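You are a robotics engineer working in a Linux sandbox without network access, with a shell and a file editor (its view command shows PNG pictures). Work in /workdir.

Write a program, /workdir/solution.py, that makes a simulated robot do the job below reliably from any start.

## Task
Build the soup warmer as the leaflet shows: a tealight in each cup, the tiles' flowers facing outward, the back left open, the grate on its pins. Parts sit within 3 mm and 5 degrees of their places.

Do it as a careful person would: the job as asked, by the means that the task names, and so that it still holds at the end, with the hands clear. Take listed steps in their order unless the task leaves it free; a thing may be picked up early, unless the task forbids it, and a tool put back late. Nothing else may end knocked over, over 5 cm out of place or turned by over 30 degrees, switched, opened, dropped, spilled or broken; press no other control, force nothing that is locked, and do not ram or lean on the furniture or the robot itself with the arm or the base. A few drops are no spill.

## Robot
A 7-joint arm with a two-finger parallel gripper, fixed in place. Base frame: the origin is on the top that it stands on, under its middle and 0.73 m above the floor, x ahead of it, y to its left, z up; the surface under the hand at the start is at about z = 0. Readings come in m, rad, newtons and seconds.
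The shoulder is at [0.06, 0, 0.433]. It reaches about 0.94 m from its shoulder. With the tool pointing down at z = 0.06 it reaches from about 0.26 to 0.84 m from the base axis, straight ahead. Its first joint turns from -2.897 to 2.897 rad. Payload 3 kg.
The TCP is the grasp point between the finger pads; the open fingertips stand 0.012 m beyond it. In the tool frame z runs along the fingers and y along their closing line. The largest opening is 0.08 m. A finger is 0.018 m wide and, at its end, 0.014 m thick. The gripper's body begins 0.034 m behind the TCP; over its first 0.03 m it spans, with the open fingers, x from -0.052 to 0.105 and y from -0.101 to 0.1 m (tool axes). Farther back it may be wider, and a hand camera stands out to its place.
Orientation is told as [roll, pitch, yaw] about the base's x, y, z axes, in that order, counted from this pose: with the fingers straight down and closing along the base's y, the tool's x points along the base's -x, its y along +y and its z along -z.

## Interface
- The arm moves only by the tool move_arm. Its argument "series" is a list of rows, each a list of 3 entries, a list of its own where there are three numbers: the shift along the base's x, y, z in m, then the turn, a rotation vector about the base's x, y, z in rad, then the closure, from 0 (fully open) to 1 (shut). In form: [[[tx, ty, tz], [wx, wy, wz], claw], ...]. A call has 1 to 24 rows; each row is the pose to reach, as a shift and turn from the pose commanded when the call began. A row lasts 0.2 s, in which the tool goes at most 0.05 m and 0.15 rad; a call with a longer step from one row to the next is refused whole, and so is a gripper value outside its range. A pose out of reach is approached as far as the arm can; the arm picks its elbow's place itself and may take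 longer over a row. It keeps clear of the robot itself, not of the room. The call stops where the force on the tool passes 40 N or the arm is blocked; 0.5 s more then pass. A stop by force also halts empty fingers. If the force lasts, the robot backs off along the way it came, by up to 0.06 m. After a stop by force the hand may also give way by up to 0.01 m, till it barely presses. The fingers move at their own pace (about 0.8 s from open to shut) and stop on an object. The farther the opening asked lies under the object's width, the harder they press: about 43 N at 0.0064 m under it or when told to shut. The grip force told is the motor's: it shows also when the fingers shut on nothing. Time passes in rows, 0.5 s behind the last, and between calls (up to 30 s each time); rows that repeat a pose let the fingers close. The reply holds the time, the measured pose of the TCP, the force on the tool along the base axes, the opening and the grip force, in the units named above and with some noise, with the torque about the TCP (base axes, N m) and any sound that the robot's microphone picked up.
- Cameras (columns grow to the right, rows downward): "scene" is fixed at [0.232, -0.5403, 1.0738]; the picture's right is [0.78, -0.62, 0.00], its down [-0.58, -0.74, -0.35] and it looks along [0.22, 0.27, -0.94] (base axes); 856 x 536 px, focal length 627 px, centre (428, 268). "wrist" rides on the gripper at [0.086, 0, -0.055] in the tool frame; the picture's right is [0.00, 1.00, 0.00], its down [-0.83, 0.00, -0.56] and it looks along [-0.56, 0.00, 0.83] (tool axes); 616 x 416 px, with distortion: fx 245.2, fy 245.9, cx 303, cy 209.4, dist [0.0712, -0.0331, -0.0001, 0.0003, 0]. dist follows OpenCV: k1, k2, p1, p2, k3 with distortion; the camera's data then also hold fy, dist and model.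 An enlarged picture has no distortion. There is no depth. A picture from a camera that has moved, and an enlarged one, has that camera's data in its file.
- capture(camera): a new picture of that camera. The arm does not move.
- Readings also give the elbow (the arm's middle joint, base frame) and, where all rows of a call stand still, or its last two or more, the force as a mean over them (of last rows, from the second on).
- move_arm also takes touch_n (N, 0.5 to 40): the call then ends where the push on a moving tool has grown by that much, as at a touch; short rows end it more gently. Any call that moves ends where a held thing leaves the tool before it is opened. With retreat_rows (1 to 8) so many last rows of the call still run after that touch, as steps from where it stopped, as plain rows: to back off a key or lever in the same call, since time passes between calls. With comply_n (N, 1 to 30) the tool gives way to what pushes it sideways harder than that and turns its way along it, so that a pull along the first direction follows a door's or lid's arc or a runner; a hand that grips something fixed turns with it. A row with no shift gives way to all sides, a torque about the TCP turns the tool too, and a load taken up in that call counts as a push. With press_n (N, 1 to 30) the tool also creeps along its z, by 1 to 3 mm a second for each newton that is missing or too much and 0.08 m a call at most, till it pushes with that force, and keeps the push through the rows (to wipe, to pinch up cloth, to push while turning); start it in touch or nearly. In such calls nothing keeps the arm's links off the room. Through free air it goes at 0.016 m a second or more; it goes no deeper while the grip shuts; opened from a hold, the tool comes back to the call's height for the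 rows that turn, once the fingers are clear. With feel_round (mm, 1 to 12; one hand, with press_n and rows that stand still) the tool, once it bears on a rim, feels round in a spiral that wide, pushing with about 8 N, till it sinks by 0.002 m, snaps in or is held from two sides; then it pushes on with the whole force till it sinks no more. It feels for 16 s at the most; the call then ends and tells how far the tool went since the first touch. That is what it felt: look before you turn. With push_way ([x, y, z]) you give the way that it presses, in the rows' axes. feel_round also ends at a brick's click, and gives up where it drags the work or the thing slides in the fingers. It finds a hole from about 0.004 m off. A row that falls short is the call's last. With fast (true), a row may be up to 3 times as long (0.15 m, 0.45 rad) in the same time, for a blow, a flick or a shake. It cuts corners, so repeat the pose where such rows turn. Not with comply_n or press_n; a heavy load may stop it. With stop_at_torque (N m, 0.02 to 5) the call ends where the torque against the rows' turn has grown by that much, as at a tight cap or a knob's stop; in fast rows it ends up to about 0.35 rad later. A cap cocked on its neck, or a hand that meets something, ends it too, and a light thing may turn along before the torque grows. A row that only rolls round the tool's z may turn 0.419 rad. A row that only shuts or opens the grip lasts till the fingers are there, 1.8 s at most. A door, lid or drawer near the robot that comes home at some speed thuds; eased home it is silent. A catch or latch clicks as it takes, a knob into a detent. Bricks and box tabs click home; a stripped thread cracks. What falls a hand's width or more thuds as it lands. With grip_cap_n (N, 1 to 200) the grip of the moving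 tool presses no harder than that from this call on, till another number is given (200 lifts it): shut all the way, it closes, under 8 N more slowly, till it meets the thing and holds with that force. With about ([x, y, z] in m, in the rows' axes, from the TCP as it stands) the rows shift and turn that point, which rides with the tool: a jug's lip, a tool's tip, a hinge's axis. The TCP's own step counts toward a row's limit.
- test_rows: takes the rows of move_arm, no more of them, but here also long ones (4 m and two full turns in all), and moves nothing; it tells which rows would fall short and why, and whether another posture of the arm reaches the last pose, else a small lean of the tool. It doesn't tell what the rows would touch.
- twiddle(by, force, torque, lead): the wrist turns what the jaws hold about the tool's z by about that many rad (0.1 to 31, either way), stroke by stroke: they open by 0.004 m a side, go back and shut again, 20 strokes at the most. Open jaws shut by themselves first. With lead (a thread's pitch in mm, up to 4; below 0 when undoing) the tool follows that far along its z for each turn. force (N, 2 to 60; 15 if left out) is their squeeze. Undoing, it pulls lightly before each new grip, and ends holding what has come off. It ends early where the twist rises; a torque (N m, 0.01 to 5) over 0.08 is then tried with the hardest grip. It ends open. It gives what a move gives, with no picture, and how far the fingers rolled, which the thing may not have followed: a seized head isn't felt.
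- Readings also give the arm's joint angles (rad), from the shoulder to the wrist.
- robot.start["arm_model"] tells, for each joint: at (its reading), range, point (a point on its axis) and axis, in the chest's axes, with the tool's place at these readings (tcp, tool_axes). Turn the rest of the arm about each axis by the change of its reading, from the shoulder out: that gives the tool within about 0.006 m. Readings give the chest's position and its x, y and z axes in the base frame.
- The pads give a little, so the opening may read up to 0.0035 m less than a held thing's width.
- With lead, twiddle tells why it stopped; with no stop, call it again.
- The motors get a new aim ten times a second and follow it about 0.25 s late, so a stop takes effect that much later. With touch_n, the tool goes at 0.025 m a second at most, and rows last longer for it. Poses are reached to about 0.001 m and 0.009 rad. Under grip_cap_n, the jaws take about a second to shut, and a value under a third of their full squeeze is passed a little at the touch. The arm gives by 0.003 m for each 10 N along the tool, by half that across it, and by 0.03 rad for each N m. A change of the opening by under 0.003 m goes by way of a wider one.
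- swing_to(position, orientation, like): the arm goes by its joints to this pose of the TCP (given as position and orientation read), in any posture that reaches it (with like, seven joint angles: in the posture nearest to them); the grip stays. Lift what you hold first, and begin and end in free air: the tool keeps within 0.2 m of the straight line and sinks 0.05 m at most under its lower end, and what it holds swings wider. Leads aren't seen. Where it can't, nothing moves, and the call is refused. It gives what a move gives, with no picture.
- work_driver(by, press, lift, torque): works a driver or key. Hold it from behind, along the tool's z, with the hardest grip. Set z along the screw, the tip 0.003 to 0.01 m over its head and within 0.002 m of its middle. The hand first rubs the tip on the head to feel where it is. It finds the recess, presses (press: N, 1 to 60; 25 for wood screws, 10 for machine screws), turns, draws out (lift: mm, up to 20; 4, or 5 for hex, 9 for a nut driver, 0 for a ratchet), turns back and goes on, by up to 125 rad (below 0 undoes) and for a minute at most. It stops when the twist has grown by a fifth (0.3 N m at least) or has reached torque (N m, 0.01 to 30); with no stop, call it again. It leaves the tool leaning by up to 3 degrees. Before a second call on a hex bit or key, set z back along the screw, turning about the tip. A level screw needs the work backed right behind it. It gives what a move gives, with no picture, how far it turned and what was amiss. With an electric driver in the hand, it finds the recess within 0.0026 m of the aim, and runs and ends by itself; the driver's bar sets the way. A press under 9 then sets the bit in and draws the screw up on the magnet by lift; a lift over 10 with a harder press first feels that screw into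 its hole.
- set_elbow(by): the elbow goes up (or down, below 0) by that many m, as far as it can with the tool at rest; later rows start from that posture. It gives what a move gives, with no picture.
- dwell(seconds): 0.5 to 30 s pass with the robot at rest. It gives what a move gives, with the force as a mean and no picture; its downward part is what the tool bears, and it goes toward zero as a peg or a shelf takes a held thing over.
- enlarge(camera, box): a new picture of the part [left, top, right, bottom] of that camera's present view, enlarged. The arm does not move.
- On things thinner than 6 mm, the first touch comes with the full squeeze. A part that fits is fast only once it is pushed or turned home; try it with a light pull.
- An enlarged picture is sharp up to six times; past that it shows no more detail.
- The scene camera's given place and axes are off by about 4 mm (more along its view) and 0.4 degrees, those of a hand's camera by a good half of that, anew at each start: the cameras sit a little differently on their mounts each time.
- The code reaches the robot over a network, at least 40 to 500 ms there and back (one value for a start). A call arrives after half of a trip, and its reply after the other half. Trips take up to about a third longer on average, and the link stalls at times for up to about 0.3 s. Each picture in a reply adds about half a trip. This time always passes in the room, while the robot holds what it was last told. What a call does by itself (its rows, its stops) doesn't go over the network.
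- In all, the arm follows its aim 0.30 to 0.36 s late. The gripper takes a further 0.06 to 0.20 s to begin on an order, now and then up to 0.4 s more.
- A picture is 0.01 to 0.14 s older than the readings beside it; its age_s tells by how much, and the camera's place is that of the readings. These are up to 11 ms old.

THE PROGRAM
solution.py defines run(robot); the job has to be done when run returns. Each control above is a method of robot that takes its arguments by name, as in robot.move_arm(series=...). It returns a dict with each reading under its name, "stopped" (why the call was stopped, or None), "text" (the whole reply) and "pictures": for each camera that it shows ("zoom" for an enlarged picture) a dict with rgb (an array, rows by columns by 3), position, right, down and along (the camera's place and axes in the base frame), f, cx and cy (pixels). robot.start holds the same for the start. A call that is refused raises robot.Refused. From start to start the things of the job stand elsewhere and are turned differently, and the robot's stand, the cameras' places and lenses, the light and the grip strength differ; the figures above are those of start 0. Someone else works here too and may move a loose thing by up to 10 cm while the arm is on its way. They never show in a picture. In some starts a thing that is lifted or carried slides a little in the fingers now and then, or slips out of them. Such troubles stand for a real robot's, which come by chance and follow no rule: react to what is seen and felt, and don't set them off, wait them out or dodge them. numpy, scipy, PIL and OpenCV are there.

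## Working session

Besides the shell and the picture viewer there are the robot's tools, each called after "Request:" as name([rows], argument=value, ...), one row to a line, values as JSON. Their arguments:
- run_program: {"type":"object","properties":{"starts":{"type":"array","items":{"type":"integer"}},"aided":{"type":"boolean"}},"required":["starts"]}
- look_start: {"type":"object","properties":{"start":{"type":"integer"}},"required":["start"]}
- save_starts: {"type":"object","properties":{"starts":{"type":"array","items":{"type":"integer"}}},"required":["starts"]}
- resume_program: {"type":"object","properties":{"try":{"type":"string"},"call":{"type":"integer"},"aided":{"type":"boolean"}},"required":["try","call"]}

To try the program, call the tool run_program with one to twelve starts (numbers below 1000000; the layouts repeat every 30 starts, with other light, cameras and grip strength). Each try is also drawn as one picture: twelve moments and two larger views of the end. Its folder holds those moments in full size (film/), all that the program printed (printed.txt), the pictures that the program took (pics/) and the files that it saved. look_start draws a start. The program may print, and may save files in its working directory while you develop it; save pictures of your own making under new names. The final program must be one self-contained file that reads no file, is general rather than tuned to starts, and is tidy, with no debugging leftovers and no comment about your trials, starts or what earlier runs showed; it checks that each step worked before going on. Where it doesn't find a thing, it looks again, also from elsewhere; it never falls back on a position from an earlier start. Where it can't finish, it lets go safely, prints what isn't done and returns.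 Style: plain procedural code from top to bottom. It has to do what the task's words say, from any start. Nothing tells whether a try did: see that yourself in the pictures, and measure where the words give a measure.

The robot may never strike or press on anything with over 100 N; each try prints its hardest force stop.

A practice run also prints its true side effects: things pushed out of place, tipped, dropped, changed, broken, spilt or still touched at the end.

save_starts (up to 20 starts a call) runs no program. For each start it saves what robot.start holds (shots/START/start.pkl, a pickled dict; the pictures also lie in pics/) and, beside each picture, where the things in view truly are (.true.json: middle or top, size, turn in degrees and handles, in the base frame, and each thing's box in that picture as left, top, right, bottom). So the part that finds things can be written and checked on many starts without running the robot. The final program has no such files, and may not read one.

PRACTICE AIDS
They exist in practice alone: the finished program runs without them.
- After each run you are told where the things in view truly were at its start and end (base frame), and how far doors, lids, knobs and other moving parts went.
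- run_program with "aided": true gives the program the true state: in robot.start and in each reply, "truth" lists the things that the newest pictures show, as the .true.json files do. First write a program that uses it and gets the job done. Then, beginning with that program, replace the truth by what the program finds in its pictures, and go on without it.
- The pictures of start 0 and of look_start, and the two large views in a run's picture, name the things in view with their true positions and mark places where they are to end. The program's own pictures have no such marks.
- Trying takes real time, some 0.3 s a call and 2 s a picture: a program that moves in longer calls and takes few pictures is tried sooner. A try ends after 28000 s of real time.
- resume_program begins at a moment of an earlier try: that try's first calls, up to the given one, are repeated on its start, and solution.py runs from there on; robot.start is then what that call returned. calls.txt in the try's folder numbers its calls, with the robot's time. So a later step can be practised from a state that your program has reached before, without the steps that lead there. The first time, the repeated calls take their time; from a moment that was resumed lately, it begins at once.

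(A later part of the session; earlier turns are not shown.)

```bash
cd /workdir && cat src/4_plan.py; cat dev/dbg.py
```

```text
# ---------------------------------------------------------------- choosing grips

# For each kind: its width between the fingers, how deep it enters its seat, how far above its seat
# the fingers may stop it, and how far above its seat it counts as in.
WIDTH = dict(cup=44.4 * MM, tealight=38 * MM, post=20 * MM, tile=4 * MM, grate=8 * MM)
DEPTH = dict(cup=4.5 * MM, tealight=9 * MM, post=11 * MM, tile=54 * MM, grate=8 * MM)
DROP = dict(cup=0, tealight=3.5 * MM, post=0, tile=0, grate=0)
SLACK = dict(cup=2.2 * MM, tealight=5.5 * MM, post=5 * MM, tile=20 * MM, grate=4 * MM)
PLAY = 11 * MM
# The cost of a grip that only serves to move a part to the open table.
ROUGH = 6
LEANS = (0, 6, -6, 12, -12, 19, -19, 26, -26)
SLIDING_LEANS = (0, 10, -10, 17, -17, 24, -24, 32, -32, 40, 46, 52, 58)
STEEP = [side * lean for side in (1, -1) for lean in (35, 42, 48, 56, 64, 70, 80, 90)]


def grip_at(height, lean, depth, yaw=0):
    """The hand's pose on a part: the pads meet its axis at a height, this far from their tips."""
    return frame((0, 0, height * MM), yaw * DEG, lean * DEG) @ frame((0, 0, (12 - depth) * MM))


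def grip_above(floor, lean, yaw=0):
    """A grip whose fingertips reach down to a height on the part."""
    return grip_at(floor + 5 * np.cos(lean * DEG) + 9 * abs(np.sin(lean * DEG)), lean, 5, yaw)


def grips(kind):
    """Families of grips on a part: the width they span, a cost for makeshifts, and the hand's poses."""
    if kind in ROUND:
        floor = -2.5 if kind == "cup" else -1
        return [(WIDTH[kind], 0.6 * more, [grip_above(floor + more, lean) for lean in LEANS]) for more in (0, 2.5)]
    if kind == "post":
        usual = [grip_at(15, lean, 6) for lean in LEANS] + [grip_at(12, lean, 2) for lean in STEEP]
        along = [grip_at(height, lean, 2) for height in (22, 0, -14) for lean in STEEP if abs(lean) > 60]
        wide = LEANS + (33, -33, 39, -39, 45, -45)
        return [(20 * MM, 0, usual), (20 * MM, 1.2, along + [grip_at(24, lean, 5) for lean in LEANS]),
                (28 * MM, ROUGH, [grip_at(17, lean, 4, 45) for lean in wide]),
                (73 * MM, 2, [frame(roll=side * 90 * DEG) @ grip_above(-7.5, lean) for lean in wide for side in (1, -1)])]
    if kind == "tile":
        edge = [(4 * MM, cost, [frame((along * MM, 0, 0)) @ grip_above(floor, lean, yaw)
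                                for along in places for lean in LEANS for yaw in (0, 180)])
                for floor, places, cost in ((4, [0], 0), (16, [0], 2), (14, [-25, 25], 4))]
        across = [(50 * MM, cost, [frame(roll=face * 90 * DEG) @ grip_above(floor, lean, yaw)
                                   for face in (1, -1) for yaw in (0, 180) for lean in (-4, -12, -20)])
                  for floor, cost in ((-5, 0), (-1, 1))]
        corner = [frame((side * 40 * MM, 0, 0)) @ grip_above(8, side * lean * np.cos(yaw * DEG), yaw)
                  for side in (1, -1) for yaw in (0, 180) for lean in (40, 50, 60)]
        return edge + across + [(4 * MM, 2, corner)]
    return [(8 * MM, cost, [frame((x * MM, 0, 0)) @ grip_above(floor, lean, 90) for x in bars for lean in LEANS])
            for floor, bars, cost in ((-5, [0], 0), (-2.5, [0], 1), (-2.5, [-32, 32], ROUGH))]


def hand_options(part, poses, holds, gap, lift=0.0):
    """Hand poses (by grip and part pose) with their costs."""
    hands = shifted(np.array(poses)[None] @ np.array(holds)[:, None], z=lift)
    return hands, pose_costs(height_map(part), hands.reshape(-1, 4, 4), gap).reshape(hands.shape[:2])


def plan_moves(part, targets, roughest=ROUGH):
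    """Ways to take a part to one of the targets: their cost, the grip and the hand's last pose."""
    kind, plans = part["kind"], []
    ends = [pose for target in targets for pose in alike(kind, target)]
    for width, makeshift, holds in grips(kind):
        picks, pick_costs = hand_options(part, alike(kind, part["pose"]), holds, width + PLAY)
        usable = np.isfinite(pick_costs).any(1)
        if makeshift > roughest or not usable.any():
            continue
        picks, pick_costs, holds = picks[usable], pick_costs[usable], np.array(holds)[usable]
        pick_costs += makeshift + part["failures"] * (2 + world["chance"].random(pick_costs.shape))
        places, place_costs = hand_options(part, ends, holds, width + PLAY, DROP[kind])
        twists = np.abs(polar(picks)[2][:, :, None] - polar(places)[2][:, None])
        costs = pick_costs[:, :, None] + place_costs[:, None] + 0.04 * twists
        grip, pick, place = best = np.unravel_index(costs.argmin(), costs.shape)
        if np.isfinite(costs[best]):
            plans.append(dict(cost=costs[best], part=part, grip=inv(part["pose"]) @ picks[grip, pick],
                              width=width, place=places[grip, place]))
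    return plans


def plan_building(part):
    """Ways to take a part straight to a free seat."""
    return plan_moves(part, seats(part["kind"]).values(), ROUGH - 1)


def leaning_spots(heights):
    """Poses in which a tile stands on its end beside the base and leans on a post."""
    spots = [base()["pose"] @ frame(yaw=side * DEG) @ frame((x * MM, -82 * MM, 48 * MM), roll=-13 * DEG)
             @ frame(yaw=face * DEG, pitch=90 * DEG)
             for side in range(0, 360, 90) for x in (-68, 68) for face in (0, 180)]
    foot = np.array([[59.5, 0, z] for z in range(-30, 31, 10)]) * MM
    return [spot for spot in spots if not lookup(heights, apply(spot, foot)).any()]


def free_spots(part):
    """Poses in which a part can be set down on the table, to be gripped anew."""
    heights = height_map(part)
    if part["kind"] == "tile" and abs(part["pose"][2, 1]) > 0.7:
        return leaning_spots(heights)
    free = (heights == 0) & (MAP_POINTS[..., 0] > 0.18)
    room = cv2.distanceTransform(free.astype(np.uint8), cv2.DIST_L2, 5) * CELL
    offset = MAP_POINTS - world["arm"]["points"][0, :2]
    score = np.minimum(room, 0.13) - 0.25 * np.abs(np.linalg.norm(offset, axis=2) - 0.5)
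    score -= 0.03 * np.linalg.norm(MAP_POINTS - part["pose"][:2, 3], axis=2)
    spot = np.unravel_index(score.argmax(), score.shape)
    turns = {"post": [(0, 0), (0, -90), (35, -90), (-35, -90)],
             "tile": [(yaw, 0) for yaw in range(0, 360, 60)],
             "grate": [(0, 0), (90, 0)]}.get(part["kind"], [(0, 0)])
    poses = [frame(yaw=np.arctan2(*offset[spot][::-1]) + yaw * DEG, pitch=pitch * DEG) for yaw, pitch in turns]
    return [shifted(pose, *MAP_POINTS[spot], height_under(part["kind"], pose)) for pose in poses]


def plan_stopovers(part):
    """Ways to set a part down on the open table, rated also by how it can go on from there."""
    plans, before = [], dict(part)
    for spot in free_spots(part):
        ways = plan_moves(part, [spot])
        part.update(pose=spot, failures=0)
        onward = min([plan["cost"] for plan in plan_building(part)] + [30]) if ways else None
        part.update(before)
        if ways and (onward < 30 or apart(part["pose"], spot) > 0.05):
            plans += [dict(plan, cost=2 + plan["cost"] + onward, spots=[spot]) for plan in ways]
    return plans


def grip_costs(part, poses):
    """For each of these poses of a part, the cost of the easiest grip on it."""
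    ends = [end for pose in poses for end in alike(part["kind"], pose)]
    costs = [makeshift + hand_options(part, ends, holds, width + PLAY)[1].min(0)
             for width, makeshift, holds in grips(part["kind"])]
    return np.min(costs, axis=0).reshape(len(poses), -1).min(1)


def slide_shifts(part, heights):
    """The ways along which a part can be slid, and how much room it has at their ends."""
    kind, pose = part["kind"], part["pose"]
    half = height_under(kind, pose)
    free = (heights < max(pose[2, 3] - half, 5 * MM * (kind == "tile")) + 4 * MM).astype(np.uint8)
    room = cv2.distanceTransform(free, cv2.DIST_L2, 5) * CELL
    body = apply(pose, 0.9 * surface_points(KINDS[kind]["solids"], 6 * MM))
    shifts = np.vstack([length * MM * ring(24) for length in (13, 25, 45, 70)])
    paths = shifts[:, None] * np.linspace(0.1, 1, 10)[:, None]
    level = np.ptp(lookup(world["ground"], pose[:3, 3] + paths), axis=1) == 0
    shifts = shifts[level & (half < 15 * MM) & (lookup(room, body + paths[:, :, None]).min((1, 2)) > 0)]
    if kind == "tile" and half < 22 * MM:
        # Lengthwise a tile also comes off whatever it leans on.
        shifts = np.vstack([shifts, np.outer([120, -120, 80, -80], unit(pose[:3, 0] * [1, 1, 0])) * MM])
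    return shifts, lookup(room, body + shifts[:, None]).min(1)


def plan_slides(part):
    """Ways to slide a low part under the closed fingertips to where it is easier to grip."""
    pose, heights, plans = part["pose"], height_map(part), []
    shifts, room = slide_shifts(part, heights)
    top = pose[:3, 3] + [0, 0, min(height_under(part["kind"], pose), 11 * MM)]
    hands = np.array([frame(top, yaw * DEG, lean * DEG) @ frame((-9 * MM * np.sign(lean), 0, 12 * MM))
                      for yaw in range(0, 360, 10) for lean in SLIDING_LEANS])
    starts = pose_costs(heights, hands, 0) + part["failures"] * world["chance"].random(len(hands))
    hands, starts = hands[np.isfinite(starts)], starts[np.isfinite(starts)]
    if not len(shifts) or not len(hands):
        return plans
    ends = np.array([shifted(pose, *shift) for shift in shifts])
    onward = grip_costs(part, ends)
    worthwhile = (onward + 4 <= grip_costs(part, [pose])) | (part["failures"] % 3 == 2)
    onward = np.minimum(onward, 40) + 10 * np.abs(polar(ends)[1] - 0.5) - 30 * np.minimum(room, 0.06) + 50 * (room == 0)
    for way in [way for way in np.argsort(onward) if worthwhile[way]][:10]:
        costs = (starts + pose_costs(heights, shifted(hands, *shifts[way]), 0)) / 2
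        hand = hands[costs.argmin()]
        plans.append(dict(cost=costs.min() + onward[way], part=part, grip=inv(pose) @ hand, slide=shifts[way],
                          place=shifted(hand, *shifts[way])))
    return [plan for plan in plans if np.isfinite(plan["cost"])]


# ================================================================ debug wrappers (dev builds only)
import pickle, time, traceback
np.set_printoptions(precision=2, suppress=True, linewidth=220)
DBG = dict(log=[], truth=[], n=0, depth=0, fits=[], t=0, tr={}, pics={})
def log(*a):
    DBG["log"].append("%3d %s%s" % (DBG["n"], " " * DBG["depth"], " ".join(str(x) for x in a)))
def fmt(p): return "(%.1f %.1f %.1f y%.1f t%.1f)" % (*(p[:3, 3] * 1000), heading(p) / DEG, tilt(p) / DEG)
def fmt6(a, b):
    d = inv(b) @ a
    return "[%.2f %.2f %.2f | %.1f %.1f %.1f]" % (*(d[:3, 3] * 1000), *(Rotation.from_matrix(d[:3, :3]).as_rotvec() / DEG))
def vs_truth(kind, pose):
    ts = [t for t in DBG["truth"] if kind in t["name"]]
    if not ts: return ""
    t = min(ts, key=lambda t: np.linalg.norm(t["centre"] - pose[:3, 3]))
    per = 360 if kind == "base" else 360 / KINDS[kind]["alike"]
    return "E(%.1f %.1f %.1f y%.0f t%d)" % (*((pose[:3, 3] - t["centre"]) * 1000), 0 if per == 15 else (heading(pose) / DEG - t["yaw"] + per / 2) % per - per / 2, t["tilt"])
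class Spy:
    def __init__(self, robot): self.r = robot; self.start = robot.start; self.Refused = robot.Refused
    def __getattr__(self, name):
        f = getattr(self.r, name)
        def call(**k):
            DBG["n"] += 1
            try: r = f(**k)
            except Exception as e:
                log("REFUSED", name, str(k)[:200], str(e)[:200]); raise
            if r.get("truth"):
                DBG["truth"] = r["truth"]
            if name in ("capture", "enlarge"):
                DBG["pic"] = DBG["n"]; DBG["tr"][DBG["n"]] = r.get("truth")
            if name == "test_rows" and "would fall short" in r: log("TEST", str(r["would fall short"])[:160])
            if name in ("move_arm", "swing_to"):
                opts = {a: b for a, b in k.items() if a not in ("series", "like", "position", "orientation")}
                DBG.setdefault("moves", []).append((DBG["n"], k, {a: b for a, b in r.items() if a not in ("pictures", "truth")}))
                if r["stopped"] or "sound" in r["text"] or "short" in r["text"] or "heard" in r["text"] or "press_n" in k or np.linalg.norm(r["force"]) > 6:
                    extra = [l for l in r["text"].split("\n") if l.split(":")[0] not in ("t", "position", "orientation", "force", "torque", "finger_gap", "grip_force", "joint angles", "elbow", "chest position", "chest axes", "joints allow a turn about the tool's z of")]
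                    log("MOVE", opts, "z%.1f" % (r["position"][2] * 1000), "F", r["force"], "T", r["torque"], "gap", r["finger_gap"], " / ".join(extra).replace("the force on the tool changed by as much as was asked", "touch").split("; the commanded")[0][:260])
                if name == "swing_to" and np.abs(np.array(r["joint angles"]) - k["like"]).max() > 0.5: log("POSTURE", np.array(r["joint angles"]), np.array(k["like"]))
                DBG["q"] = r["joint angles"]; DBG["t"] = r["t"]
            return r
        return call
def wrap(name, before=None, after=None):
    f = globals()[name]
    def g(*a, **k):
        s = before(*a, **k) if before else None
        DBG["depth"] += 1
        try: r = f(*a, **k)
        finally: DBG["depth"] -= 1
        if after: after(r, s, *a, **k)
        return r
    globals()[name] = g
def _view(r, s, picture):
    r["n"] = DBG["pic"]; r["held"] = world["held"] and (world["held"]["kind"], world["held"]["pose"])
    DBG["pics"][DBG["pic"]] = dict({k: v for k, v in picture.items() if k != "rgb"}, gap=world["gap"], held=r["held"])
wrap("make_view", after=_view)
def _fit(r, s, part, views, pose, sigma, reach=3 * MM, pivot=None):
    if DBG.get("quiet") == "hold": return
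    DBG["fits"].append(dict(kind=part["kind"], views=[v["n"] for v in views], pose=pose, sigma=sigma, reach=reach, pivot=pivot, out=r, mount=s, n=DBG["n"],
                            others=[(p["kind"], p["pose"]) for p in world["parts"] if p is not part]))
    if not DBG.get("quiet"):
        log("fit#%d" % (len(DBG["fits"]) - 1), part["kind"], "%.2f" % r[1], fmt6(r[0], pose), vs_truth(part["kind"], r[0]))
wrap("fit", lambda *a, **k: world["mount"], _fit)
def _disc0(kind, views):
    DBG["quiet"] = True
    DBG.setdefault("states", []).append(("discover", DBG["n"], kind, [v["n"] for v in views], pickle.loads(pickle.dumps(world["parts"]))))
    return list(world["parts"])
def _disc(r, s, kind, views):
    DBG["quiet"] = False
    new = [p for p in world["parts"] if not any(p is o for o in s)]
    if len(views) < 7 and (new or r): log("DISCOVER", kind, [v["n"] for v in views], [fmt(p["pose"]) + vs_truth(kind, p["pose"]) for p in new], "doubts", np.round(r, 2).tolist())
wrap("discover", _disc0, _disc)
def _loc0(*a):
    q = DBG.get("quiet"); DBG["quiet"] = True; return q
def _loc(r, s, part, *a):
    DBG["quiet"] = s
    if not s: log("LOCATE", part["kind"], "%.2f" % r[1], fmt(r[0]), vs_truth(part["kind"], r[0]))
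wrap("locate", _loc0, _loc)
def _hold0():
    DBG["quiet"] = "hold"; DBG["best"] = 0
    return world["hold"]
def _hold(r, s):
    DBG["quiet"] = False
    part = world["held"]
    DBG["fits"].append(dict(kind=part["kind"], views=[DBG["pic"]], pose=world["hand"] @ s, pivot=world["hand"], out=(part["pose"], DBG["best"]), mount=world["mount"], n=DBG["n"],
                            others=[(p["kind"], p["pose"]) for p in world["parts"] if p is not part]))
    d = world["hold"] @ inv(s)
    log("HOLD#%d" % (len(DBG["fits"]) - 1), part["kind"], r, "%.2f" % DBG["best"], (world["hold"] - s)[:3, 3] * 1000, Rotation.from_matrix(d[:3, :3]).as_rotvec() / DEG, vs_truth(part["kind"], part["pose"]))
wrap("measure_hold", _hold0, _hold)
wrap("fit", after=lambda r, s, *a, **k: DBG.update(best=max(DBG.get("best", 0), r[1])))
def _bear(r, s):
    log("mount", fmt6(world["mount"], np.eye(4)))
    DBG["truth"] = list({tuple(t["centre"]): t for n in sorted(DBG["tr"]) for t in DBG["tr"][n] or []}.values())
    log("parts", len(world["parts"]), " ".join(p["kind"][:2] + vs_truth(p["kind"], p["pose"]) for p in world["parts"]))
    DBG["world0"] = pickle.loads(pickle.dumps({k: v for k, v in world.items() if k != "robot"}))
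wrap("get_bearings", after=_bear)
def _choose(r, s, kind):
    DBG.setdefault("states", []).append(("choose", DBG["n"], kind, world["hand"], pickle.loads(pickle.dumps(world["parts"]))))
    log("CHOOSE", kind, r and "cost %.1f part %s hand %s -> %s %s" % (r["cost"], fmt(r["part"]["pose"]), fmt(r["part"]["pose"] @ r["grip"]), fmt(r["place"]), "SPOT" * ("spots" in r) + "SLIDE" * ("slide" in r)), "t%d" % DBG["t"], np.array(DBG["q"]))
wrap("choose", after=_choose)
for _name in ("sight", "pick_up", "insert"):
    wrap(_name, after=lambda r, s, *a, _name=_name: (not r or _name == "pick_up") and log(_name.upper(), r, "gap %.1f" % (world["gap"] * 1000)))
wrap("check_seat", after=lambda r, s, part, seat: log("SEAT", part["kind"], part["slot"]))
wrap("lose", lambda part: log("LOSE", part["kind"], fmt(part["pose"])))
wrap("set_down", lambda *a: log("SET_DOWN"))
wrap("survey", lambda *a: log("SURVEY", *a))
wrap("look_around", lambda place, *a: log("LOOK_AROUND", np.array(place) * 1000))
wrap("travel", after=lambda r, s, goal: r or log("TRAVEL failed", fmt(goal), fmt(world["hand"])))
wrap("look_from", after=lambda r, s, *a: r or log("LOOK_FROM failed"))
wrap("lower_to", after=lambda r, s, pose, stride, force, **k: log("lower f%d" % force, "left %.1f" % (r * 1000), "off", (world["hand"] - pose)[:2, 3] * 1000, "%.1f" % (askew(world["hand"], pose) / DEG)))
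def _insp0(): DBG["quiet"] = True; DBG["la"] = None
def _insp(r, s):
    V = DBG["views"]; o = []
    for part in world["parts"]:
        if part["slot"] is not None:
            pose, merit = fit_resting(part, V, part["pose"]); c = colour_share(part, V, part["pose"])
            a = agreement(colour_maps(part, V, part["pose"][:3, 3]), np.array([part["pose"], part["pose"] @ frame(yaw=np.pi)])) * 1e3
            o.append("%s %.2f c%.2f d%.1f" % (part["kind"][:2], merit, c, apart(pose, part["pose"]) * 1000) + (" %.1f/%.1f" % tuple(a) if part["kind"] == "tile" else ""))
    DBG["quiet"] = False
    log("INSPECT", [v["n"] for v in V], " | ".join(o))
wrap("inspect", _insp0, _insp)
wrap("look_around", after=lambda r, s, *a: DBG.update(views=r))
_run = run
def run(robot):
    t0 = time.process_time()
    try:
        spy = Spy(robot)
        if "arm_model" not in robot.start or "wrist" not in robot.start.get("pictures", {}):
            spy.start = dict(robot.dwell(seconds=0.5), arm_model=robot.start.get("arm_model") or ARM_MODEL, pictures=robot.capture(camera="wrist")["pictures"])
        _run(spy)
    except Exception:
        log(traceback.format_exc()); print(traceback.format_exc()[-500:])
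    log("END cpu %.0f t %.0f" % (time.process_time() - t0, DBG["t"]))
    open("log.txt", "w").write("\n".join(DBG["log"]) + "\n")
    pickle.dump({k: DBG.get(k) for k in ("fits", "pics", "tr", "world0", "states", "moves")}, open("dbg.pkl", "wb"))
ARM_MODEL = {'at': [0.44576, 0.12723, 0.00227, 2.37557, -0.00052, 0.63879, 0.44855], 'range': [[-2.86234, 2.86234], [-1.72788, 1.72788], [-2.86234, 2.86234], [0.10472, 3.03687], [-2.86234, 2.86234], [-0.57596, 3.12414], [-3.64774, 2.07694]], 'point': [[0.06, 0.0, 0.0], [0.06, 0.0, 0.0], [0.0962, 0.0173, 0.3135], [0.17, 0.0528, 0.303], [0.4359, 0.1807, 0.0439], [0.4359, 0.1807, 0.0439], [0.5152, 0.2189, -0.0631]], 'axis': [[0.0, 0.0, 1.0], [-0.4312, 0.9023, 0.0], [0.1146, 0.0547, 0.9919], [-0.4333, 0.9013, 0.0003], [0.5372, 0.2585, -0.8029], [-0.4337, 0.9011, 0.0], [0.0, -0.0001, -1.0]], 'slides': [False, False, False, False, False, False, False], 'tcp': [0.5152, 0.2189, -0.1631], 'tool_axes': [[-1.0, 0.0, 0.0], [0.0, 1.0, -0.0001], [0.0, -0.0001, -1.0]]}
```

```bash
cd /workdir && sed -n 1,300p src/2_vision.py
```

```text
# ---------------------------------------------------------------- pictures

def given_camera(picture):
    pose = np.eye(4)
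    pose[:3] = np.array([picture[key] for key in ("right", "down", "along", "position")]).T
    pose[:3, :3] = Rotation.from_matrix(pose[:3, :3]).as_matrix()
    return pose


def learn_lens(picture):
    world["lens"] = dict(f=picture["f"], centre=np.array([picture["cx"], picture["cy"]]),
                         size=np.array(picture["rgb"].shape[1::-1]),
                         hand_in_camera=inv(given_camera(picture)) @ world["hand"])


def make_view(picture):
    """A picture without distortion, with its camera's pose and the pixels that show the table."""
    rgb, f, centre = picture["rgb"], picture["f"], np.array([picture["cx"], picture["cy"]]) - 0.5
    covered = np.zeros(rgb.shape[:2], np.uint8)
    if "dist" in picture:
        lens = np.array([[f, 0, centre[0]], [0, picture["fy"], centre[1]], [0, 0, 1]])
        plain = np.array([[f, 0, centre[0]], [0, f, centre[1]], [0, 0, 1]])
        maps = cv2.initUndistortRectifyMap(lens, np.array(picture["dist"], float), None, plain,
                                           rgb.shape[1::-1], cv2.CV_32FC1)
        rgb = cv2.remap(rgb, *maps, cv2.INTER_CUBIC, borderMode=cv2.BORDER_REPLICATE)
        covered = cv2.remap(covered, *maps, cv2.INTER_NEAREST, borderValue=1)
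    given = given_camera(picture)
    lab = cv2.cvtColor(rgb.astype(np.float32) / 255, cv2.COLOR_RGB2Lab)
    logs = np.log(cv2.GaussianBlur(rgb.astype(np.float32), (0, 0), 0.7) + 6)
    view = dict(given=given, f=f, centre=centre, size=np.array(rgb.shape[1::-1]), gap=world["gap"],
                hand=given @ world["lens"]["hand_in_camera"], lab=cv2.GaussianBlur(lab, (0, 0), 0.8),
                tones=np.dstack([-np.diff(logs, axis=2), logs.mean(2)]))
    for solid in ROBOT:
        paint_solid(covered, view, np.eye(4), solid)
    view["inside"] = cv2.dilate(covered, np.ones((5, 5), np.uint8)) == 0
    for solid in finger_solids(view["gap"]) + HAND[:2]:
        paint_solid(covered, view, view["hand"], solid)
    if world["held"]:
        for solid in KINDS[world["held"]["kind"]]["solids"]:
            paint_solid(covered, view, world["held"]["pose"], solid)
    view["open"] = cv2.dilate(covered, np.ones((7, 7), np.uint8)) == 0
    return view


def camera_of(view):
    return view["given"] @ world["mount"]


def project(view, points, camera=None):
    camera = camera_of(view) if camera is None else camera
    local = (np.asarray(points) - camera[:3, 3]) @ camera[:3, :3]
    return view["centre"] + view["f"] * local[..., :2] / np.maximum(local[..., 2:], MM)


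def pixels_per_metre(view, point):
    camera = camera_of(view)
    return view["f"] / max((point - camera[:3, 3]) @ camera[:3, 2], MM)


def paint(image, points, value):
    hull = cv2.convexHull(np.round(np.clip(points, -1e4, 1e4) * 16).astype(np.int32))
    cv2.fillConvexPoly(image, hull, value, cv2.LINE_8, 4)


def paint_solid(image, view, pose, solid):
    """Paints what a solid covers in a picture; what lies behind the camera is cut off."""
    camera, points = camera_of(view), apply(pose, corners(solid))
    depth = (points - camera[:3, 3]) @ camera[:3, 2] - 20 * MM
    front, back = depth > 0, depth <= 0
    if front.any():
        share = depth[front, None] / (depth[front, None] - depth[back])
        cuts = points[front, None] + share[..., None] * (points[back] - points[front, None])
        paint(image, project(view, np.vstack([points[front], cuts.reshape(-1, 3)])), 1)


def sample(image, pixels):
    """The image's values at these pixels (rows by columns by 2), 0 outside it."""
    pixels = np.clip(pixels, -1e4, 1e4).astype(np.float32)
    return cv2.remap(image.astype(np.float32, copy=False), pixels, None, cv2.INTER_LINEAR)


def shows(view, colour):
    """Where a picture shows a colour. Colours are told by how they differ from the table's."""
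    if "colours" not in view:
        red, yellow, light = np.moveaxis(view["tones"] - world["wood"], 2, 0)
        view["colours"] = colours = dict(
            wood=(np.abs(red) < 0.06) & (np.abs(yellow) < 0.11),
            blue=(red < -0.225) & (yellow < -0.25) & (light > -1.2),
            slate=(np.abs(red + 0.18) < 0.045) & (np.abs(yellow + 0.33) < 0.07) & (light > -1.1),
            white=(np.abs(red + 0.12) < 0.055) & (np.abs(yellow + 0.21) < 0.07) & (light > -0.4),
            black=(light < -0.95) & (yellow < -0.12) & (red < 0.05),
            copper=(red - 0.45 * yellow > 0.13) & (yellow > -0.15) & (red > 0.1),
            gold=(yellow - 1.6 * red > 0.22) & (yellow > -0.1),
            pink=(red > 0.08) & (yellow < -0.25),
            glaze=(red > -0.17) & (np.abs(yellow + 0.24) < 0.08) & (light > -0.7),
            beige=(np.abs(red + 0.03) < 0.055) & (np.abs(yellow + 0.11) < 0.05))
        colours["foreign"] = ~colours["wood"] & ~colours["blue"]
    return view["colours"][colour] & view["open"]


# ---------------------------------------------------------------- the map of the table

CELL = 2 * MM
MAP_CORNER = np.array([-0.25, -0.85])
MAP_POINTS = MAP_CORNER + CELL * np.dstack(np.meshgrid(np.arange(700), np.arange(850)))


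def cells(points):
    return (np.asarray(points)[..., :2] - MAP_CORNER) / CELL


def lookup(grid, points):
    index = np.rint(cells(points)).astype(int)
    return grid[np.clip(index[..., 1], 0, grid.shape[0] - 1), np.clip(index[..., 0], 0, grid.shape[1] - 1)]


def disc(radius):
    size = 2 * round(radius / CELL) + 1
    return cv2.getStructuringElement(cv2.MORPH_ELLIPSE, (size, size))


def map_to_picture(view, height):
    """The homography from the cells of the map, at a height, to a picture's pixels."""
    lens = np.array([[view["f"], 0, view["centre"][0]], [0, view["f"], view["centre"][1]], [0, 0, 1]])
    plane = np.array([[CELL, 0, MAP_CORNER[0]], [0, CELL, MAP_CORNER[1]], [0, 0, height], [0, 0, 1]])
    return lens @ inv(camera_of(view))[:3] @ plane


def votes(views, masks, height):
    """For each cell of the map at a height: how many pictures mark it, and how many see it."""
    total = 0
    for view, mask in zip(views, masks):
        total += cv2.warpPerspective(np.dstack([mask, view["open"]]).astype(np.float32),
                                     map_to_picture(view, height), MAP_POINTS.shape[1::-1],
                                     flags=cv2.INTER_LINEAR | cv2.WARP_INVERSE_MAP)
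    return total[..., 0], total[..., 1]


def cover_tall_things(view):
    """Leaves out of a picture what may be the leaflet with its drawings, or lies off the table."""
    for height in np.arange(-10 * MM, min(0.28, camera_of(view)[2, 3] - 20 * MM), 30 * MM):
        view["open"] &= cv2.warpPerspective(world["tall"], map_to_picture(view, height), tuple(view["size"]),
                                            borderValue=1) < 10 * MM
    return view


def learn_wood(views):
    """The table's colour: the commonest warm one within the arm's reach."""
    ahead = MAP_POINTS[::5, ::5]
    ahead = ahead[(ahead[..., 0] > 0.2) & (np.linalg.norm(ahead, axis=2) < 0.8)]
    ahead = np.c_[ahead, np.zeros(len(ahead))][None]
    tones = np.vstack([sample(view["tones"], project(view, ahead))[sample(view["open"], project(view, ahead)) == 1]
                       for view in views])
    warmth = tones[:, 0] + tones[:, 1]
    wood = np.median(tones[warmth > np.percentile(warmth, 70)], axis=0)
    for _ in range(4):
        wood = np.median(tones[np.abs(tones[:, :2] - wood[:2]).max(1) < 0.05], axis=0)
    world["wood"] = wood


def most(views, colours, height, radius):
    """The cells where most pictures show one of these colours, but for specks under a radius."""
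    masks = [np.any([shows(view, colour) for colour in colours], axis=0) for view in views]
    marked, seen = votes(views, masks, height)
    return cv2.morphologyEx((marked > 0.5 * seen + 0.1).astype(np.uint8), cv2.MORPH_OPEN, disc(radius))


def outlines(grid):
    return sorted(cv2.findContours(grid, cv2.RETR_EXTERNAL, cv2.CHAIN_APPROX_SIMPLE)[0], key=cv2.contourArea)[::-1]


def map_mats(views):
    blue, mats = most(views, ["blue"], 8 * MM, 2 * MM), np.zeros(MAP_POINTS.shape[:2], np.uint8)
    near_blue = cv2.dilate(blue, disc(30 * MM)) & most(views, ["blue", "black"], 8 * MM, 0)
    joined = cv2.morphologyEx(blue | near_blue, cv2.MORPH_OPEN, disc(6 * MM))
    for outline in outlines(cv2.morphologyEx(joined, cv2.MORPH_CLOSE, disc(8 * MM)))[:2]:
        if cv2.contourArea(cv2.convexHull(outline)) * CELL ** 2 > 0.02:
            paint(mats, cv2.boxPoints(cv2.minAreaRect(outline)), 1)
    world["ground"] = mats * np.float32(8 * MM)


def map_holders(views):
    """The low wooden holders on the mats."""
    wood = most(views, ["wood"], 19 * MM, 0) & cv2.erode((world["ground"] > 0).astype(np.uint8), disc(8 * MM))
    world["holders"] = cv2.dilate(wood, disc(2 * MM)) * np.float32(21 * MM)


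def map_tall_things(views):
    """All that lies off the table, and whatever large thing stands on it, is kept clear of."""
    table = most(views, ["wood"], 0, 12 * MM) | (world["ground"] > 0)
    for part in parts_of("base"):
        paint(table, cells(apply(part["pose"], 1.3 * corners(BASE[0]))), 1)
    paint(table, cells(1.15 * corners(PLINTH)), 1)
    top = np.zeros_like(table)
    paint(top, outlines(cv2.morphologyEx(table, cv2.MORPH_CLOSE, disc(10 * MM)))[0][:, 0], 1)
    other = (1 - top) | ((1 - table) & most(views, ["foreign"], 0, 0))
    tall = cv2.morphologyEx(cv2.morphologyEx(other, cv2.MORPH_CLOSE, disc(4 * MM)), cv2.MORPH_OPEN, disc(50 * MM))
    tall = cv2.morphologyEx(cv2.dilate(tall, disc(22 * MM)) & other, cv2.MORPH_OPEN, disc(4 * MM))
    world["tall"] = tall * np.float32(0.28)
    patches, count = ndimage.label(tall & cv2.erode(top, disc(30 * MM)))
    if count:
        leaflet = patches == np.bincount(patches[patches > 0]).argmax()
        world["tall"][leaflet] = np.minimum(15 * MM + 2 * depth_behind_front(MAP_POINTS[leaflet]), 0.28)


def depth_behind_front(points):
    """How far points lie behind their longest edge that faces the robot. The leaflet leans back from it."""
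    ways = ring(180)[:, :2]
    depths = points @ ways[ways @ unit(points.mean(0)) > 0.8].T
    depths -= depths.min(0)
    return depths[:, (depths < 12 * MM).sum(0).argmax()]


# ---------------------------------------------------------------- fitting a part to pictures

# A part counts as found where the shares of its outline and of its colour that show add up to this.
FOUND = 1.25
# What counts neither for nor against a colour: things stand on the base, and shaded beige is like wood.
NEUTRAL = dict(slate="foreign", beige="wood")


def hidden(points, eye, pose, solids):
    """Which points have one of these solids between them and the eye."""
    back = inv(pose)
    points, eye = apply(back, points), apply(back, eye)
    ray = eye - points + 1e-9
    covered = np.zeros(len(points), bool)
    for middle, half, is_round in solids:
        start = points - middle
        low, high = (-half - start) / ray, (half - start) / ray
        near, far = np.minimum(low, high).max(1), np.maximum(low, high).min(1)
        if is_round:
            a, b = (ray[:, :2] ** 2).sum(1), (ray[:, :2] * start[:, :2]).sum(1)
            root = np.sqrt(np.maximum(b * b - a * ((start[:, :2] ** 2).sum(1) - half[0] ** 2), 0))
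            near, far = np.maximum(near, (-b - root) / a), np.minimum(far, (root - b) / a)
        covered |= (near < far) & (far > 0) & (near < 1)
    return covered


def visible_edges(part, pose, view):
    """The edge samples that a picture should show: points and tangents, and which are outlines."""
    model, eye = KINDS[part["kind"]], camera_of(view)[:3, 3]
    edges = posed_edges(pose, model["edges"])
    points, tangents, first, second, bevel = np.split(edges, [3, 6, 9, 12], axis=1)
    sight = unit(eye - points)
    facing = np.c_[(first * sight).sum(1), (second * sight).sum(1)]
    flat = (first * second).sum(1) > 0.5
    sheer = (facing.min(1) < 0.03) | flat
    across = unit(np.cross(tangents, sight))
    across *= np.sign((across * (first + second)).sum(1))[:, None]
    shown = points + bevel * (np.where(sheer[:, None], across, unit(first + second)) - first - second)
    behind = points + across * 2 / pixels_per_metre(view, pose[:3, 3]) - 0.2 * sight
    outline = flat | sheer & ~hidden(behind, eye, pose, model["solids"])
    pixels = project(view, shown)
    keep = (facing.max(1) > np.where(flat, 0.3, 0.02)) & (np.abs((tangents * sight).sum(1)) < 0.95)
    keep &= ((pixels > 6) & (pixels < view["size"] - 7)).all(1)
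    keep &= sample(view["inside"], pixels[None])[0] > 0.99
    if part["kind"] in ("base", "grate"):
        keep &= outline
    probe = points + 0.4 * MM * (first + second)
    keep &= ~hidden(probe, eye, pose, model["solids"])
    keep &= ~hidden(probe + 0.5 * MM * sight, eye, view["hand"], finger_solids(view["gap"] + MM) + [PALM])
    for other in world["parts"]:
        if other is not part and apart(other["pose"], pose) < 0.2:
            keep &= ~hidden(probe, eye, other["pose"], KINDS[other["kind"]]["solids"])
    back = inv(pose)
    return apply(back, shown[keep]), tangents[keep] @ back[:3, :3].T, outline[keep]


def match_edges(view, points, tangents, reach):
    """For each sample the clearest edge within reach across it: its pixel, normal and strength."""
    pixels = project(view, points)
    along = unit(project(view, points + 0.1 * MM * tangents) - pixels)
    normal = along[:, ::-1] * [-1, 1]
    steps = np.arange(-np.ceil(reach) - 1, np.ceil(reach) + 1.1, 0.5)
    line = pixels[:, None] + steps[:, None] * normal[:, None]
    profile = sum(sample(view["lab"], line + k * along[:, None]) for k in (-1.5, 0, 1.5)) / 3
    slope = np.linalg.norm((profile[:, 2:] - profile[:, :-2]) * [1, 1.6, 1.6], axis=2)
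    before, here, after = slope[:, :-2], slope[:, 1:-1], slope[:, 2:]
    peaks = np.where((here >= before) & (here >= after), here, 0)
    best = np.argmax(peaks * np.exp(-(steps[2:-2] / reach) ** 2), axis=1)
    before, here, after, strength = (a[np.arange(len(best)), best] for a in (before, here, after, peaks))
    offset = steps[2:-2][best] + 0.25 * np.clip((before - after) / (before - 2 * here + after - 1e-9), -1, 1)
    return pixels + offset[:, None] * normal, normal, strength


def fit(part, views, pose, sigma, reach=3 * MM, pivot=None):
    """Moves a pose until the part's edges meet those in the pictures.

    sigma tells how far it may be off, along and about the axes of pivot; with six more entries the
    camera's mount is fitted too. Gives the pose and the share of its outline that is seen there.
    """
    pivot = frame(pose[:3, 3]) if pivot is None else pivot
    local, mount, sigma = inv(pivot) @ pose, world["mount"], np.array(sigma)
    step, share = np.zeros(len(sigma)), 0.0

    def current(step):
        return pivot @ nudge(step) @ local, mount @ nudge(step[6:]) if len(step) > 6 else mount
```

```bash
cd /workdir && sed -n 301,600p src/2_vision.py
```

```text
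    def misses(step):
        pose, seat = current(step)
        return np.concatenate([((project(view, apply(pose, points), view["given"] @ seat) - pixels) * normal).sum(1)
                               for view, points, pixels, normal, *_ in matches])

    for stage, shrink in enumerate((1, 1, 0.6, 0.35, 0.2, 0.1, 0.1)):
        pose, world["mount"] = current(step)
        if stage in (0, 2, 5):
            edges = [visible_edges(part, pose, view) for view in views]
        matches = []
        for view, (points, tangents, outline) in zip(views, edges):
            if len(points):
                scale = pixels_per_metre(view, pose[:3, 3])
                span = max(2.0, shrink * reach * scale, 0.5 * MM * scale)
                pixels, normal, strength = match_edges(view, apply(pose, points), tangents @ pose[:3, :3].T, span)
                worth = 40 / max(len(points), 50) / (0.7 ** 2 + (0.2 * MM * scale) ** 2)
                trust = worth * np.clip(strength / 3 - 0.2, 0, 1) * np.where(outline, 1, 0.3)
                matches.append((view, points, pixels, normal, strength, outline, trust,
                                np.full(len(points), span)))
        if not matches:
            break
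        strength, outline, trust, span = map(np.concatenate, list(zip(*matches))[4:])
        miss = misses(step)
        slopes = np.array([misses(step + 1e-5 * axis) - miss for axis in np.eye(len(step))]).T / 1e-5
        change = np.zeros(len(step))
        for _ in range(5):
            weight = trust / (1 + ((miss + slopes @ change) / (0.25 * span)) ** 2)
            normal_matrix = slopes.T @ (weight[:, None] * slopes) + np.diag(sigma ** -2.0)
            change = -np.linalg.solve(normal_matrix, slopes.T @ (weight * miss) + step / sigma ** 2)
        step = step + change
        good = (np.abs(miss + slopes @ change) < 0.5 * span) & (strength > 1.5)
        share = good[outline].sum() / max(outline.sum(), 25)
    pose, world["mount"] = current(step)
    return pose, share


def views_of(views, place, radius):
    """The pictures that show something of the surroundings of a place."""
    around = place + radius * np.vstack([ring(8), ring(8) / 2])[None]
    return [view for view in views if sample(view["open"], project(view, around)).mean() > 0.2]


def colour_maps(part, views, place, colours=None):
    """For each picture and each colour of a part: where it shows near a place, and where it could."""
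    kind, maps = part["kind"], []
    for view in views:
        eye, covered = camera_of(view)[:3, 3], np.zeros(view["open"].shape, np.uint8)
        for other in world["parts"]:
            nearer = np.linalg.norm(other["pose"][:3, 3] - eye) < np.linalg.norm(place - eye)
            if other is not part and (other["kind"] == kind or nearer and other["kind"] in ("post", "tile")):
                paint(covered, project(view, apply(other["pose"], extent(other["kind"]))), 1)
        blur = np.clip(1.2 * MM * pixels_per_metre(view, place), 0.5, 12)
        for colour, samples in KINDS[kind]["skin"].items():
            shown = np.any([shows(view, name) for name in colours or [colour]], axis=0)
            clear = view["open"] & (covered == 0)
            if colour in NEUTRAL:
                clear &= shown | ~shows(view, NEUTRAL[colour])
            layers = cv2.GaussianBlur(np.dstack([shown & clear, clear]).astype(np.float32), (0, 0), blur)
            maps.append((view, np.linalg.norm(place - eye), samples.astype(np.float32), layers))
    return maps


def coverage(maps, poses):
    """For each pose, the areas of the part's skin that show its colour, are in sight, and face a camera."""
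    areas = np.zeros((3, len(poses)))
    for view, distance, samples, layers in maps:
        local = (inv(camera_of(view)) @ poses)[:, :3].astype(np.float32)
        points = local[:, :, :3] @ samples[:, :3].T + local[:, :, 3:]
        pixels = points[:, :2] * (view["f"] / np.maximum(points[:, 2:], MM))
        found = sample(layers, pixels.transpose(0, 2, 1) + view["centre"].astype(np.float32))
        away = local[:, None, :, 3] / np.linalg.norm(local[:, None, :, 3], axis=2, keepdims=True) ** 3
        facing = np.maximum(-(away @ local[:, :, :3])[:, 0] @ samples[:, 3:].T, 0) * distance ** 2
        areas += [(facing * found[..., 0]).sum(1), (facing * found[..., 1]).sum(1), facing.sum(1)]
    return areas


def agreement(maps, poses):
    shown, in_sight, _ = coverage(maps, poses)
    return 2 * shown - in_sight


def colour_share(part, views, pose, colours=None):
    """The share of a part's place in the pictures that shows its colour, or nan if out of sight."""
    shown, in_sight, facing = coverage(colour_maps(part, views, pose[:3, 3], colours), pose[None])[:, 0]
    return shown / in_sight if in_sight * len(views) > 0.4 * facing else np.nan


def search(kind, maps, poses, spread):
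    """Of these poses and others that stray from the best by less and less, the one that agrees best."""
    for shrink in 0.75 ** np.arange(12 if spread[3] else 6):
        poses[:, 2, 3] = np.maximum(poses[:, 2, 3], height_under(kind, poses) - MM)
        best = poses[np.argsort(-agreement(maps, poses))[:40 if spread[3] else 12]]
        poses = np.repeat(best, 20, axis=0)
        steps = world["chance"].normal(size=(len(poses), 6)) * spread * shrink
        poses[:, :3, :3] = nudge(steps)[:, :3, :3] @ poses[:, :3, :3]
        poses[:, :3, 3] += steps[:, :3]
        poses[::20] = best
    return best[0]


def scattered(kind, turns, near, radius, count):
    """Poses with these turns, strewn about a place and set down on the table, a mat or the base."""
    poses = np.array(turns)[world["chance"].integers(len(turns), size=count)]
    offsets = unit(world["chance"].normal(size=(count, 2))) * np.sqrt(world["chance"].random((count, 1)))
    poses[:, :2, 3] = near[:2] + radius * offsets
    ground = lookup(world["ground"], poses[:, :3, 3])
    for part in parts_of("base") if kind != "base" else ():
        ground[within(BASE, apply(inv(part["pose"]), poses[:, :3, 3]) * [1, 1, 0])] = 22 * MM
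    poses[:, 2, 3] = ground + height_under(kind, poses) + (8 * MM * (ground > 0) if kind == "grate" else 0)
    return poses


def usual_turns(kind):
    turns = [frame(yaw=yaw * DEG) for yaw in range(0, 360 // KINDS[kind]["alike"], 3)]
    if kind == "post":
        turns += [frame(yaw=yaw * DEG, pitch=90 * DEG) for yaw in range(0, 360, 3)]
    return turns[:1] if kind in ROUND else turns


def is_level(kind, pose):
    return askew(levelled(kind, pose), pose) < 3.5 * DEG


def fit_resting(part, views, pose, reach=3 * MM):
    """Fits a part that rests on something. Gives its pose and how well edges and colours agree."""
    kind = part["kind"]
    if is_level(kind, pose):
        pose, lean = levelled(kind, pose), 0.05 * DEG if kind == "base" else 0.5 * DEG
    else:
        lean = 3 * DEG
    rise = 0.05 * MM if kind == "base" else 2 * MM if len(views) > 1 else 0.7 * MM
    pose, share = fit(part, views, pose, [reach, reach, rise, lean, lean, 5 * DEG], reach)
    sunk = lookup(world["ground"], pose[:3, 3]) + height_under(kind, pose) - pose[2, 3]
    if 0 < sunk < 2 * MM and kind != "base":
        pose = shifted(pose, z=sunk)
    return pose, share + min(np.nan_to_num(colour_share(part, views, pose)), share + 0.2)


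def locate(part, views, near, radius):
    """The best pose for a part near a place, be it standing, lying or leaning, and its merit."""
    kind, place = part["kind"], np.array([near[0], near[1], 20 * MM])
    close = 1 < len(views) < 5
    views = views_of(views, place, radius)
    maps, turns = colour_maps(part, views, place), usual_turns(kind)
    starts = scattered(kind, turns, near, radius, min(300 * len(turns), 3000))
    if "pose" in part:
        starts[::2] = part["pose"]
    stray = [4 * MM, 4 * MM, 2 * MM * (len(views) > 1 and kind != "base"), 0, 0, 4 * DEG]
    guesses = [search(kind, maps, starts, stray)]
    if kind == "base":
        pose = label_in_front(part, views, fit_resting(part, views, guesses[0], 8 * MM)[0])
        pose, merit = fit_resting(part, views, pose)
        return pose, merit + 0.35
    last = [other["pose"] for other in world["lost"] + [part] if other["kind"] == kind and "pose" in other]
    last = [pose for pose in last if np.linalg.norm(pose[:2, 3] - near[:2]) < radius + 60 * MM]
    free = [pose for pose in seats(kind).values() if np.linalg.norm(pose[:2, 3] - near[:2]) < radius]
    pose, merit = best_fit(part, views, guesses + last + free)
    if merit > 1.7 or not close:
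        return pose, merit
    turns = nudge(np.c_[np.zeros((3000, 3)), Rotation.random(3000, world["chance"]).as_rotvec()])
    starts = scattered(kind, turns, near, radius, 9000)
    starts[::3, 2, 3] += 60 * MM * world["chance"].random(3000)
    guesses = [search(kind, maps, np.vstack([starts, guesses + last]), [5 * MM] * 3 + [12 * DEG] * 3)]
    guesses += [pose @ nudge(step) for pose in last
                for step in world["chance"].normal(size=(12, 6)) * ([4 * MM] * 3 + [3 * DEG] * 3)]
    other, other_merit = best_fit(part, views, guesses)
    return (other, other_merit) if other_merit > merit + 0.05 else (pose, merit)


def best_fit(part, views, guesses):
    results = [fit_resting(part, views, pose) for guess in guesses for pose in ends_swapped(part["kind"], guess)]
    return max(results, key=lambda result: result[1])


def ends_swapped(kind, pose):
    """A pose, and for a fallen post also the one that points the other way."""
    return [pose, pose @ frame(pitch=np.pi)] if kind == "post" and tilt(pose) > 0.5 else [pose]


def label_in_front(part, views, pose):
    """The base's pose, turned by right angles so that its front is where the label shows."""
    label = np.array([[[x, LABEL[1] + y, LABEL[2]] for x in range(-24, 25, 4)] for y in (-3, 0, 3)]) * MM
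    poses = alike("base", pose)
    scores = [sum(sample(shows(view, "gold"), project(view, apply(pose, label))).sum() for view in views)
              - askew(pose, part.get("pose", pose)) for pose in poses]
    return poses[np.argmax(scores)]


# ---------------------------------------------------------------- the list of parts

# The colours that give a part away: at what height and how widely they show (mm), how much they
# count, and how much of them may show on other things.
CLUES = dict(slate=(22, 36, 1, 0), black=(24, 36, 1, 0), gold=(15, 12, 1, 0), white=(21, 10, 1, 0),
             copper=(15, 6, 1, 0), pink=(28, 6, 3, 0), beige=(12, 12, 1, 0.4))


def parts_of(kind):
    return [part for part in world["parts"] if part["kind"] == kind]


def loose(kind):
    return [part for part in parts_of(kind) if part["slot"] is None and part is not world["held"]]


def missing(kind):
    return KINDS[kind]["count"] - len(parts_of(kind))


def base():
    return parts_of("base")[0]


def seats(kind):
    """The poses of the places that are still free for a kind, by their numbers."""
    taken = [part["slot"] for part in parts_of(kind)]
    return {slot: base()["pose"] @ pose for slot, pose in enumerate(SLOTS[kind]) if slot not in taken}


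def take_seat(part):
    """Counts a part as built in if it was measured in a free place. Tells whether it was."""
    for slot, seat in seats(part["kind"]).items():
        skew = min(askew(part["pose"], pose) for pose in alike(part["kind"], seat))
        if apart(part["pose"], seat) < 2.5 * MM and (tilt(part["pose"]) if part["kind"] in ROUND else skew) < 4.5 * DEG:
            part.update(slot=slot, pose=seat)
    return part["slot"] is not None


def lose(part):
    """Strikes a part off the list, and notes where to look for it."""
    world["parts"] = [other for other in world["parts"] if other is not part]
    world["lost"].append(part)


def unexplained(kind, colour, views):
    """A map of how likely a part of this kind, other than the known ones, shows a colour in each cell."""
    masks = []
    for view in views:
        known = np.zeros(view["open"].shape, np.uint8)
        for part in world["parts"]:
            if part["kind"] in (kind, "tile", "grate"):
                for solid in KINDS[part["kind"]]["solids"]:
                    paint_solid(known, view, part["pose"], solid)
            elif part["kind"] == "base" and kind == "cup":
                paint_solid(known, view, part["pose"], box((-42, 42), (-84, -70), (-11, 11)))
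        masks.append(shows(view, colour) & (cv2.dilate(known, np.ones((5, 5), np.uint8)) == 0))
    height, blur, gain, floor = CLUES[colour]
    marked, seen = votes(views, masks, height * MM)
    likely = marked / (seen + 0.3) * (cv2.dilate(world["tall"], disc(14 * MM)) == 0)
    if colour == "beige":
        likely *= world["holders"] == 0
    likely[(MAP_POINTS[..., 0] < -0.05) | (np.linalg.norm(MAP_POINTS, axis=2) > 0.98)] = 0
    paint(likely, cells(corners(PLINTH) * [0.9, 1.12, 1]), 0)
    return gain * (cv2.GaussianBlur(likely, (0, 0), blur * MM / CELL) - floor)


def discover(kind, views):
    """Adds the missing parts of a kind that the pictures show. Gives the places that stay in doubt."""
    size, doubts = 14 * MM if kind == "tile" else max(KINDS[kind]["half"][0], 18) * MM, []
    likely, tried = None, np.zeros(MAP_POINTS.shape[:2], np.uint8)
    while views and missing(kind) and len(doubts) < 4:
        if likely is None:
            likely = np.max([unexplained(kind, colour, views) for colour in KINDS[kind]["skin"] if colour in CLUES], 0)
        likely *= 1 - tried
        if likely.max() < 0.15:
            break
        near = MAP_POINTS[np.unravel_index(likely.argmax(), likely.shape)]
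        paint(tried, cells(near + 1.6 * size * ring(12)[:, :2]), 1)
        part = dict(kind=kind, slot=None, failures=max([0] + [lost["failures"] for lost in world["lost"]]))
        part["pose"], merit = locate(part, views, near, max(size, 36 * MM))
        if merit < FOUND or any(apart(part["pose"], other["pose"]) < 15 * MM for other in parts_of(kind)):
            doubts.append(near)
        else:
            world["parts"].append(part)
            likely = None
            if kind != "base":
                take_seat(part)
    return doubts
```

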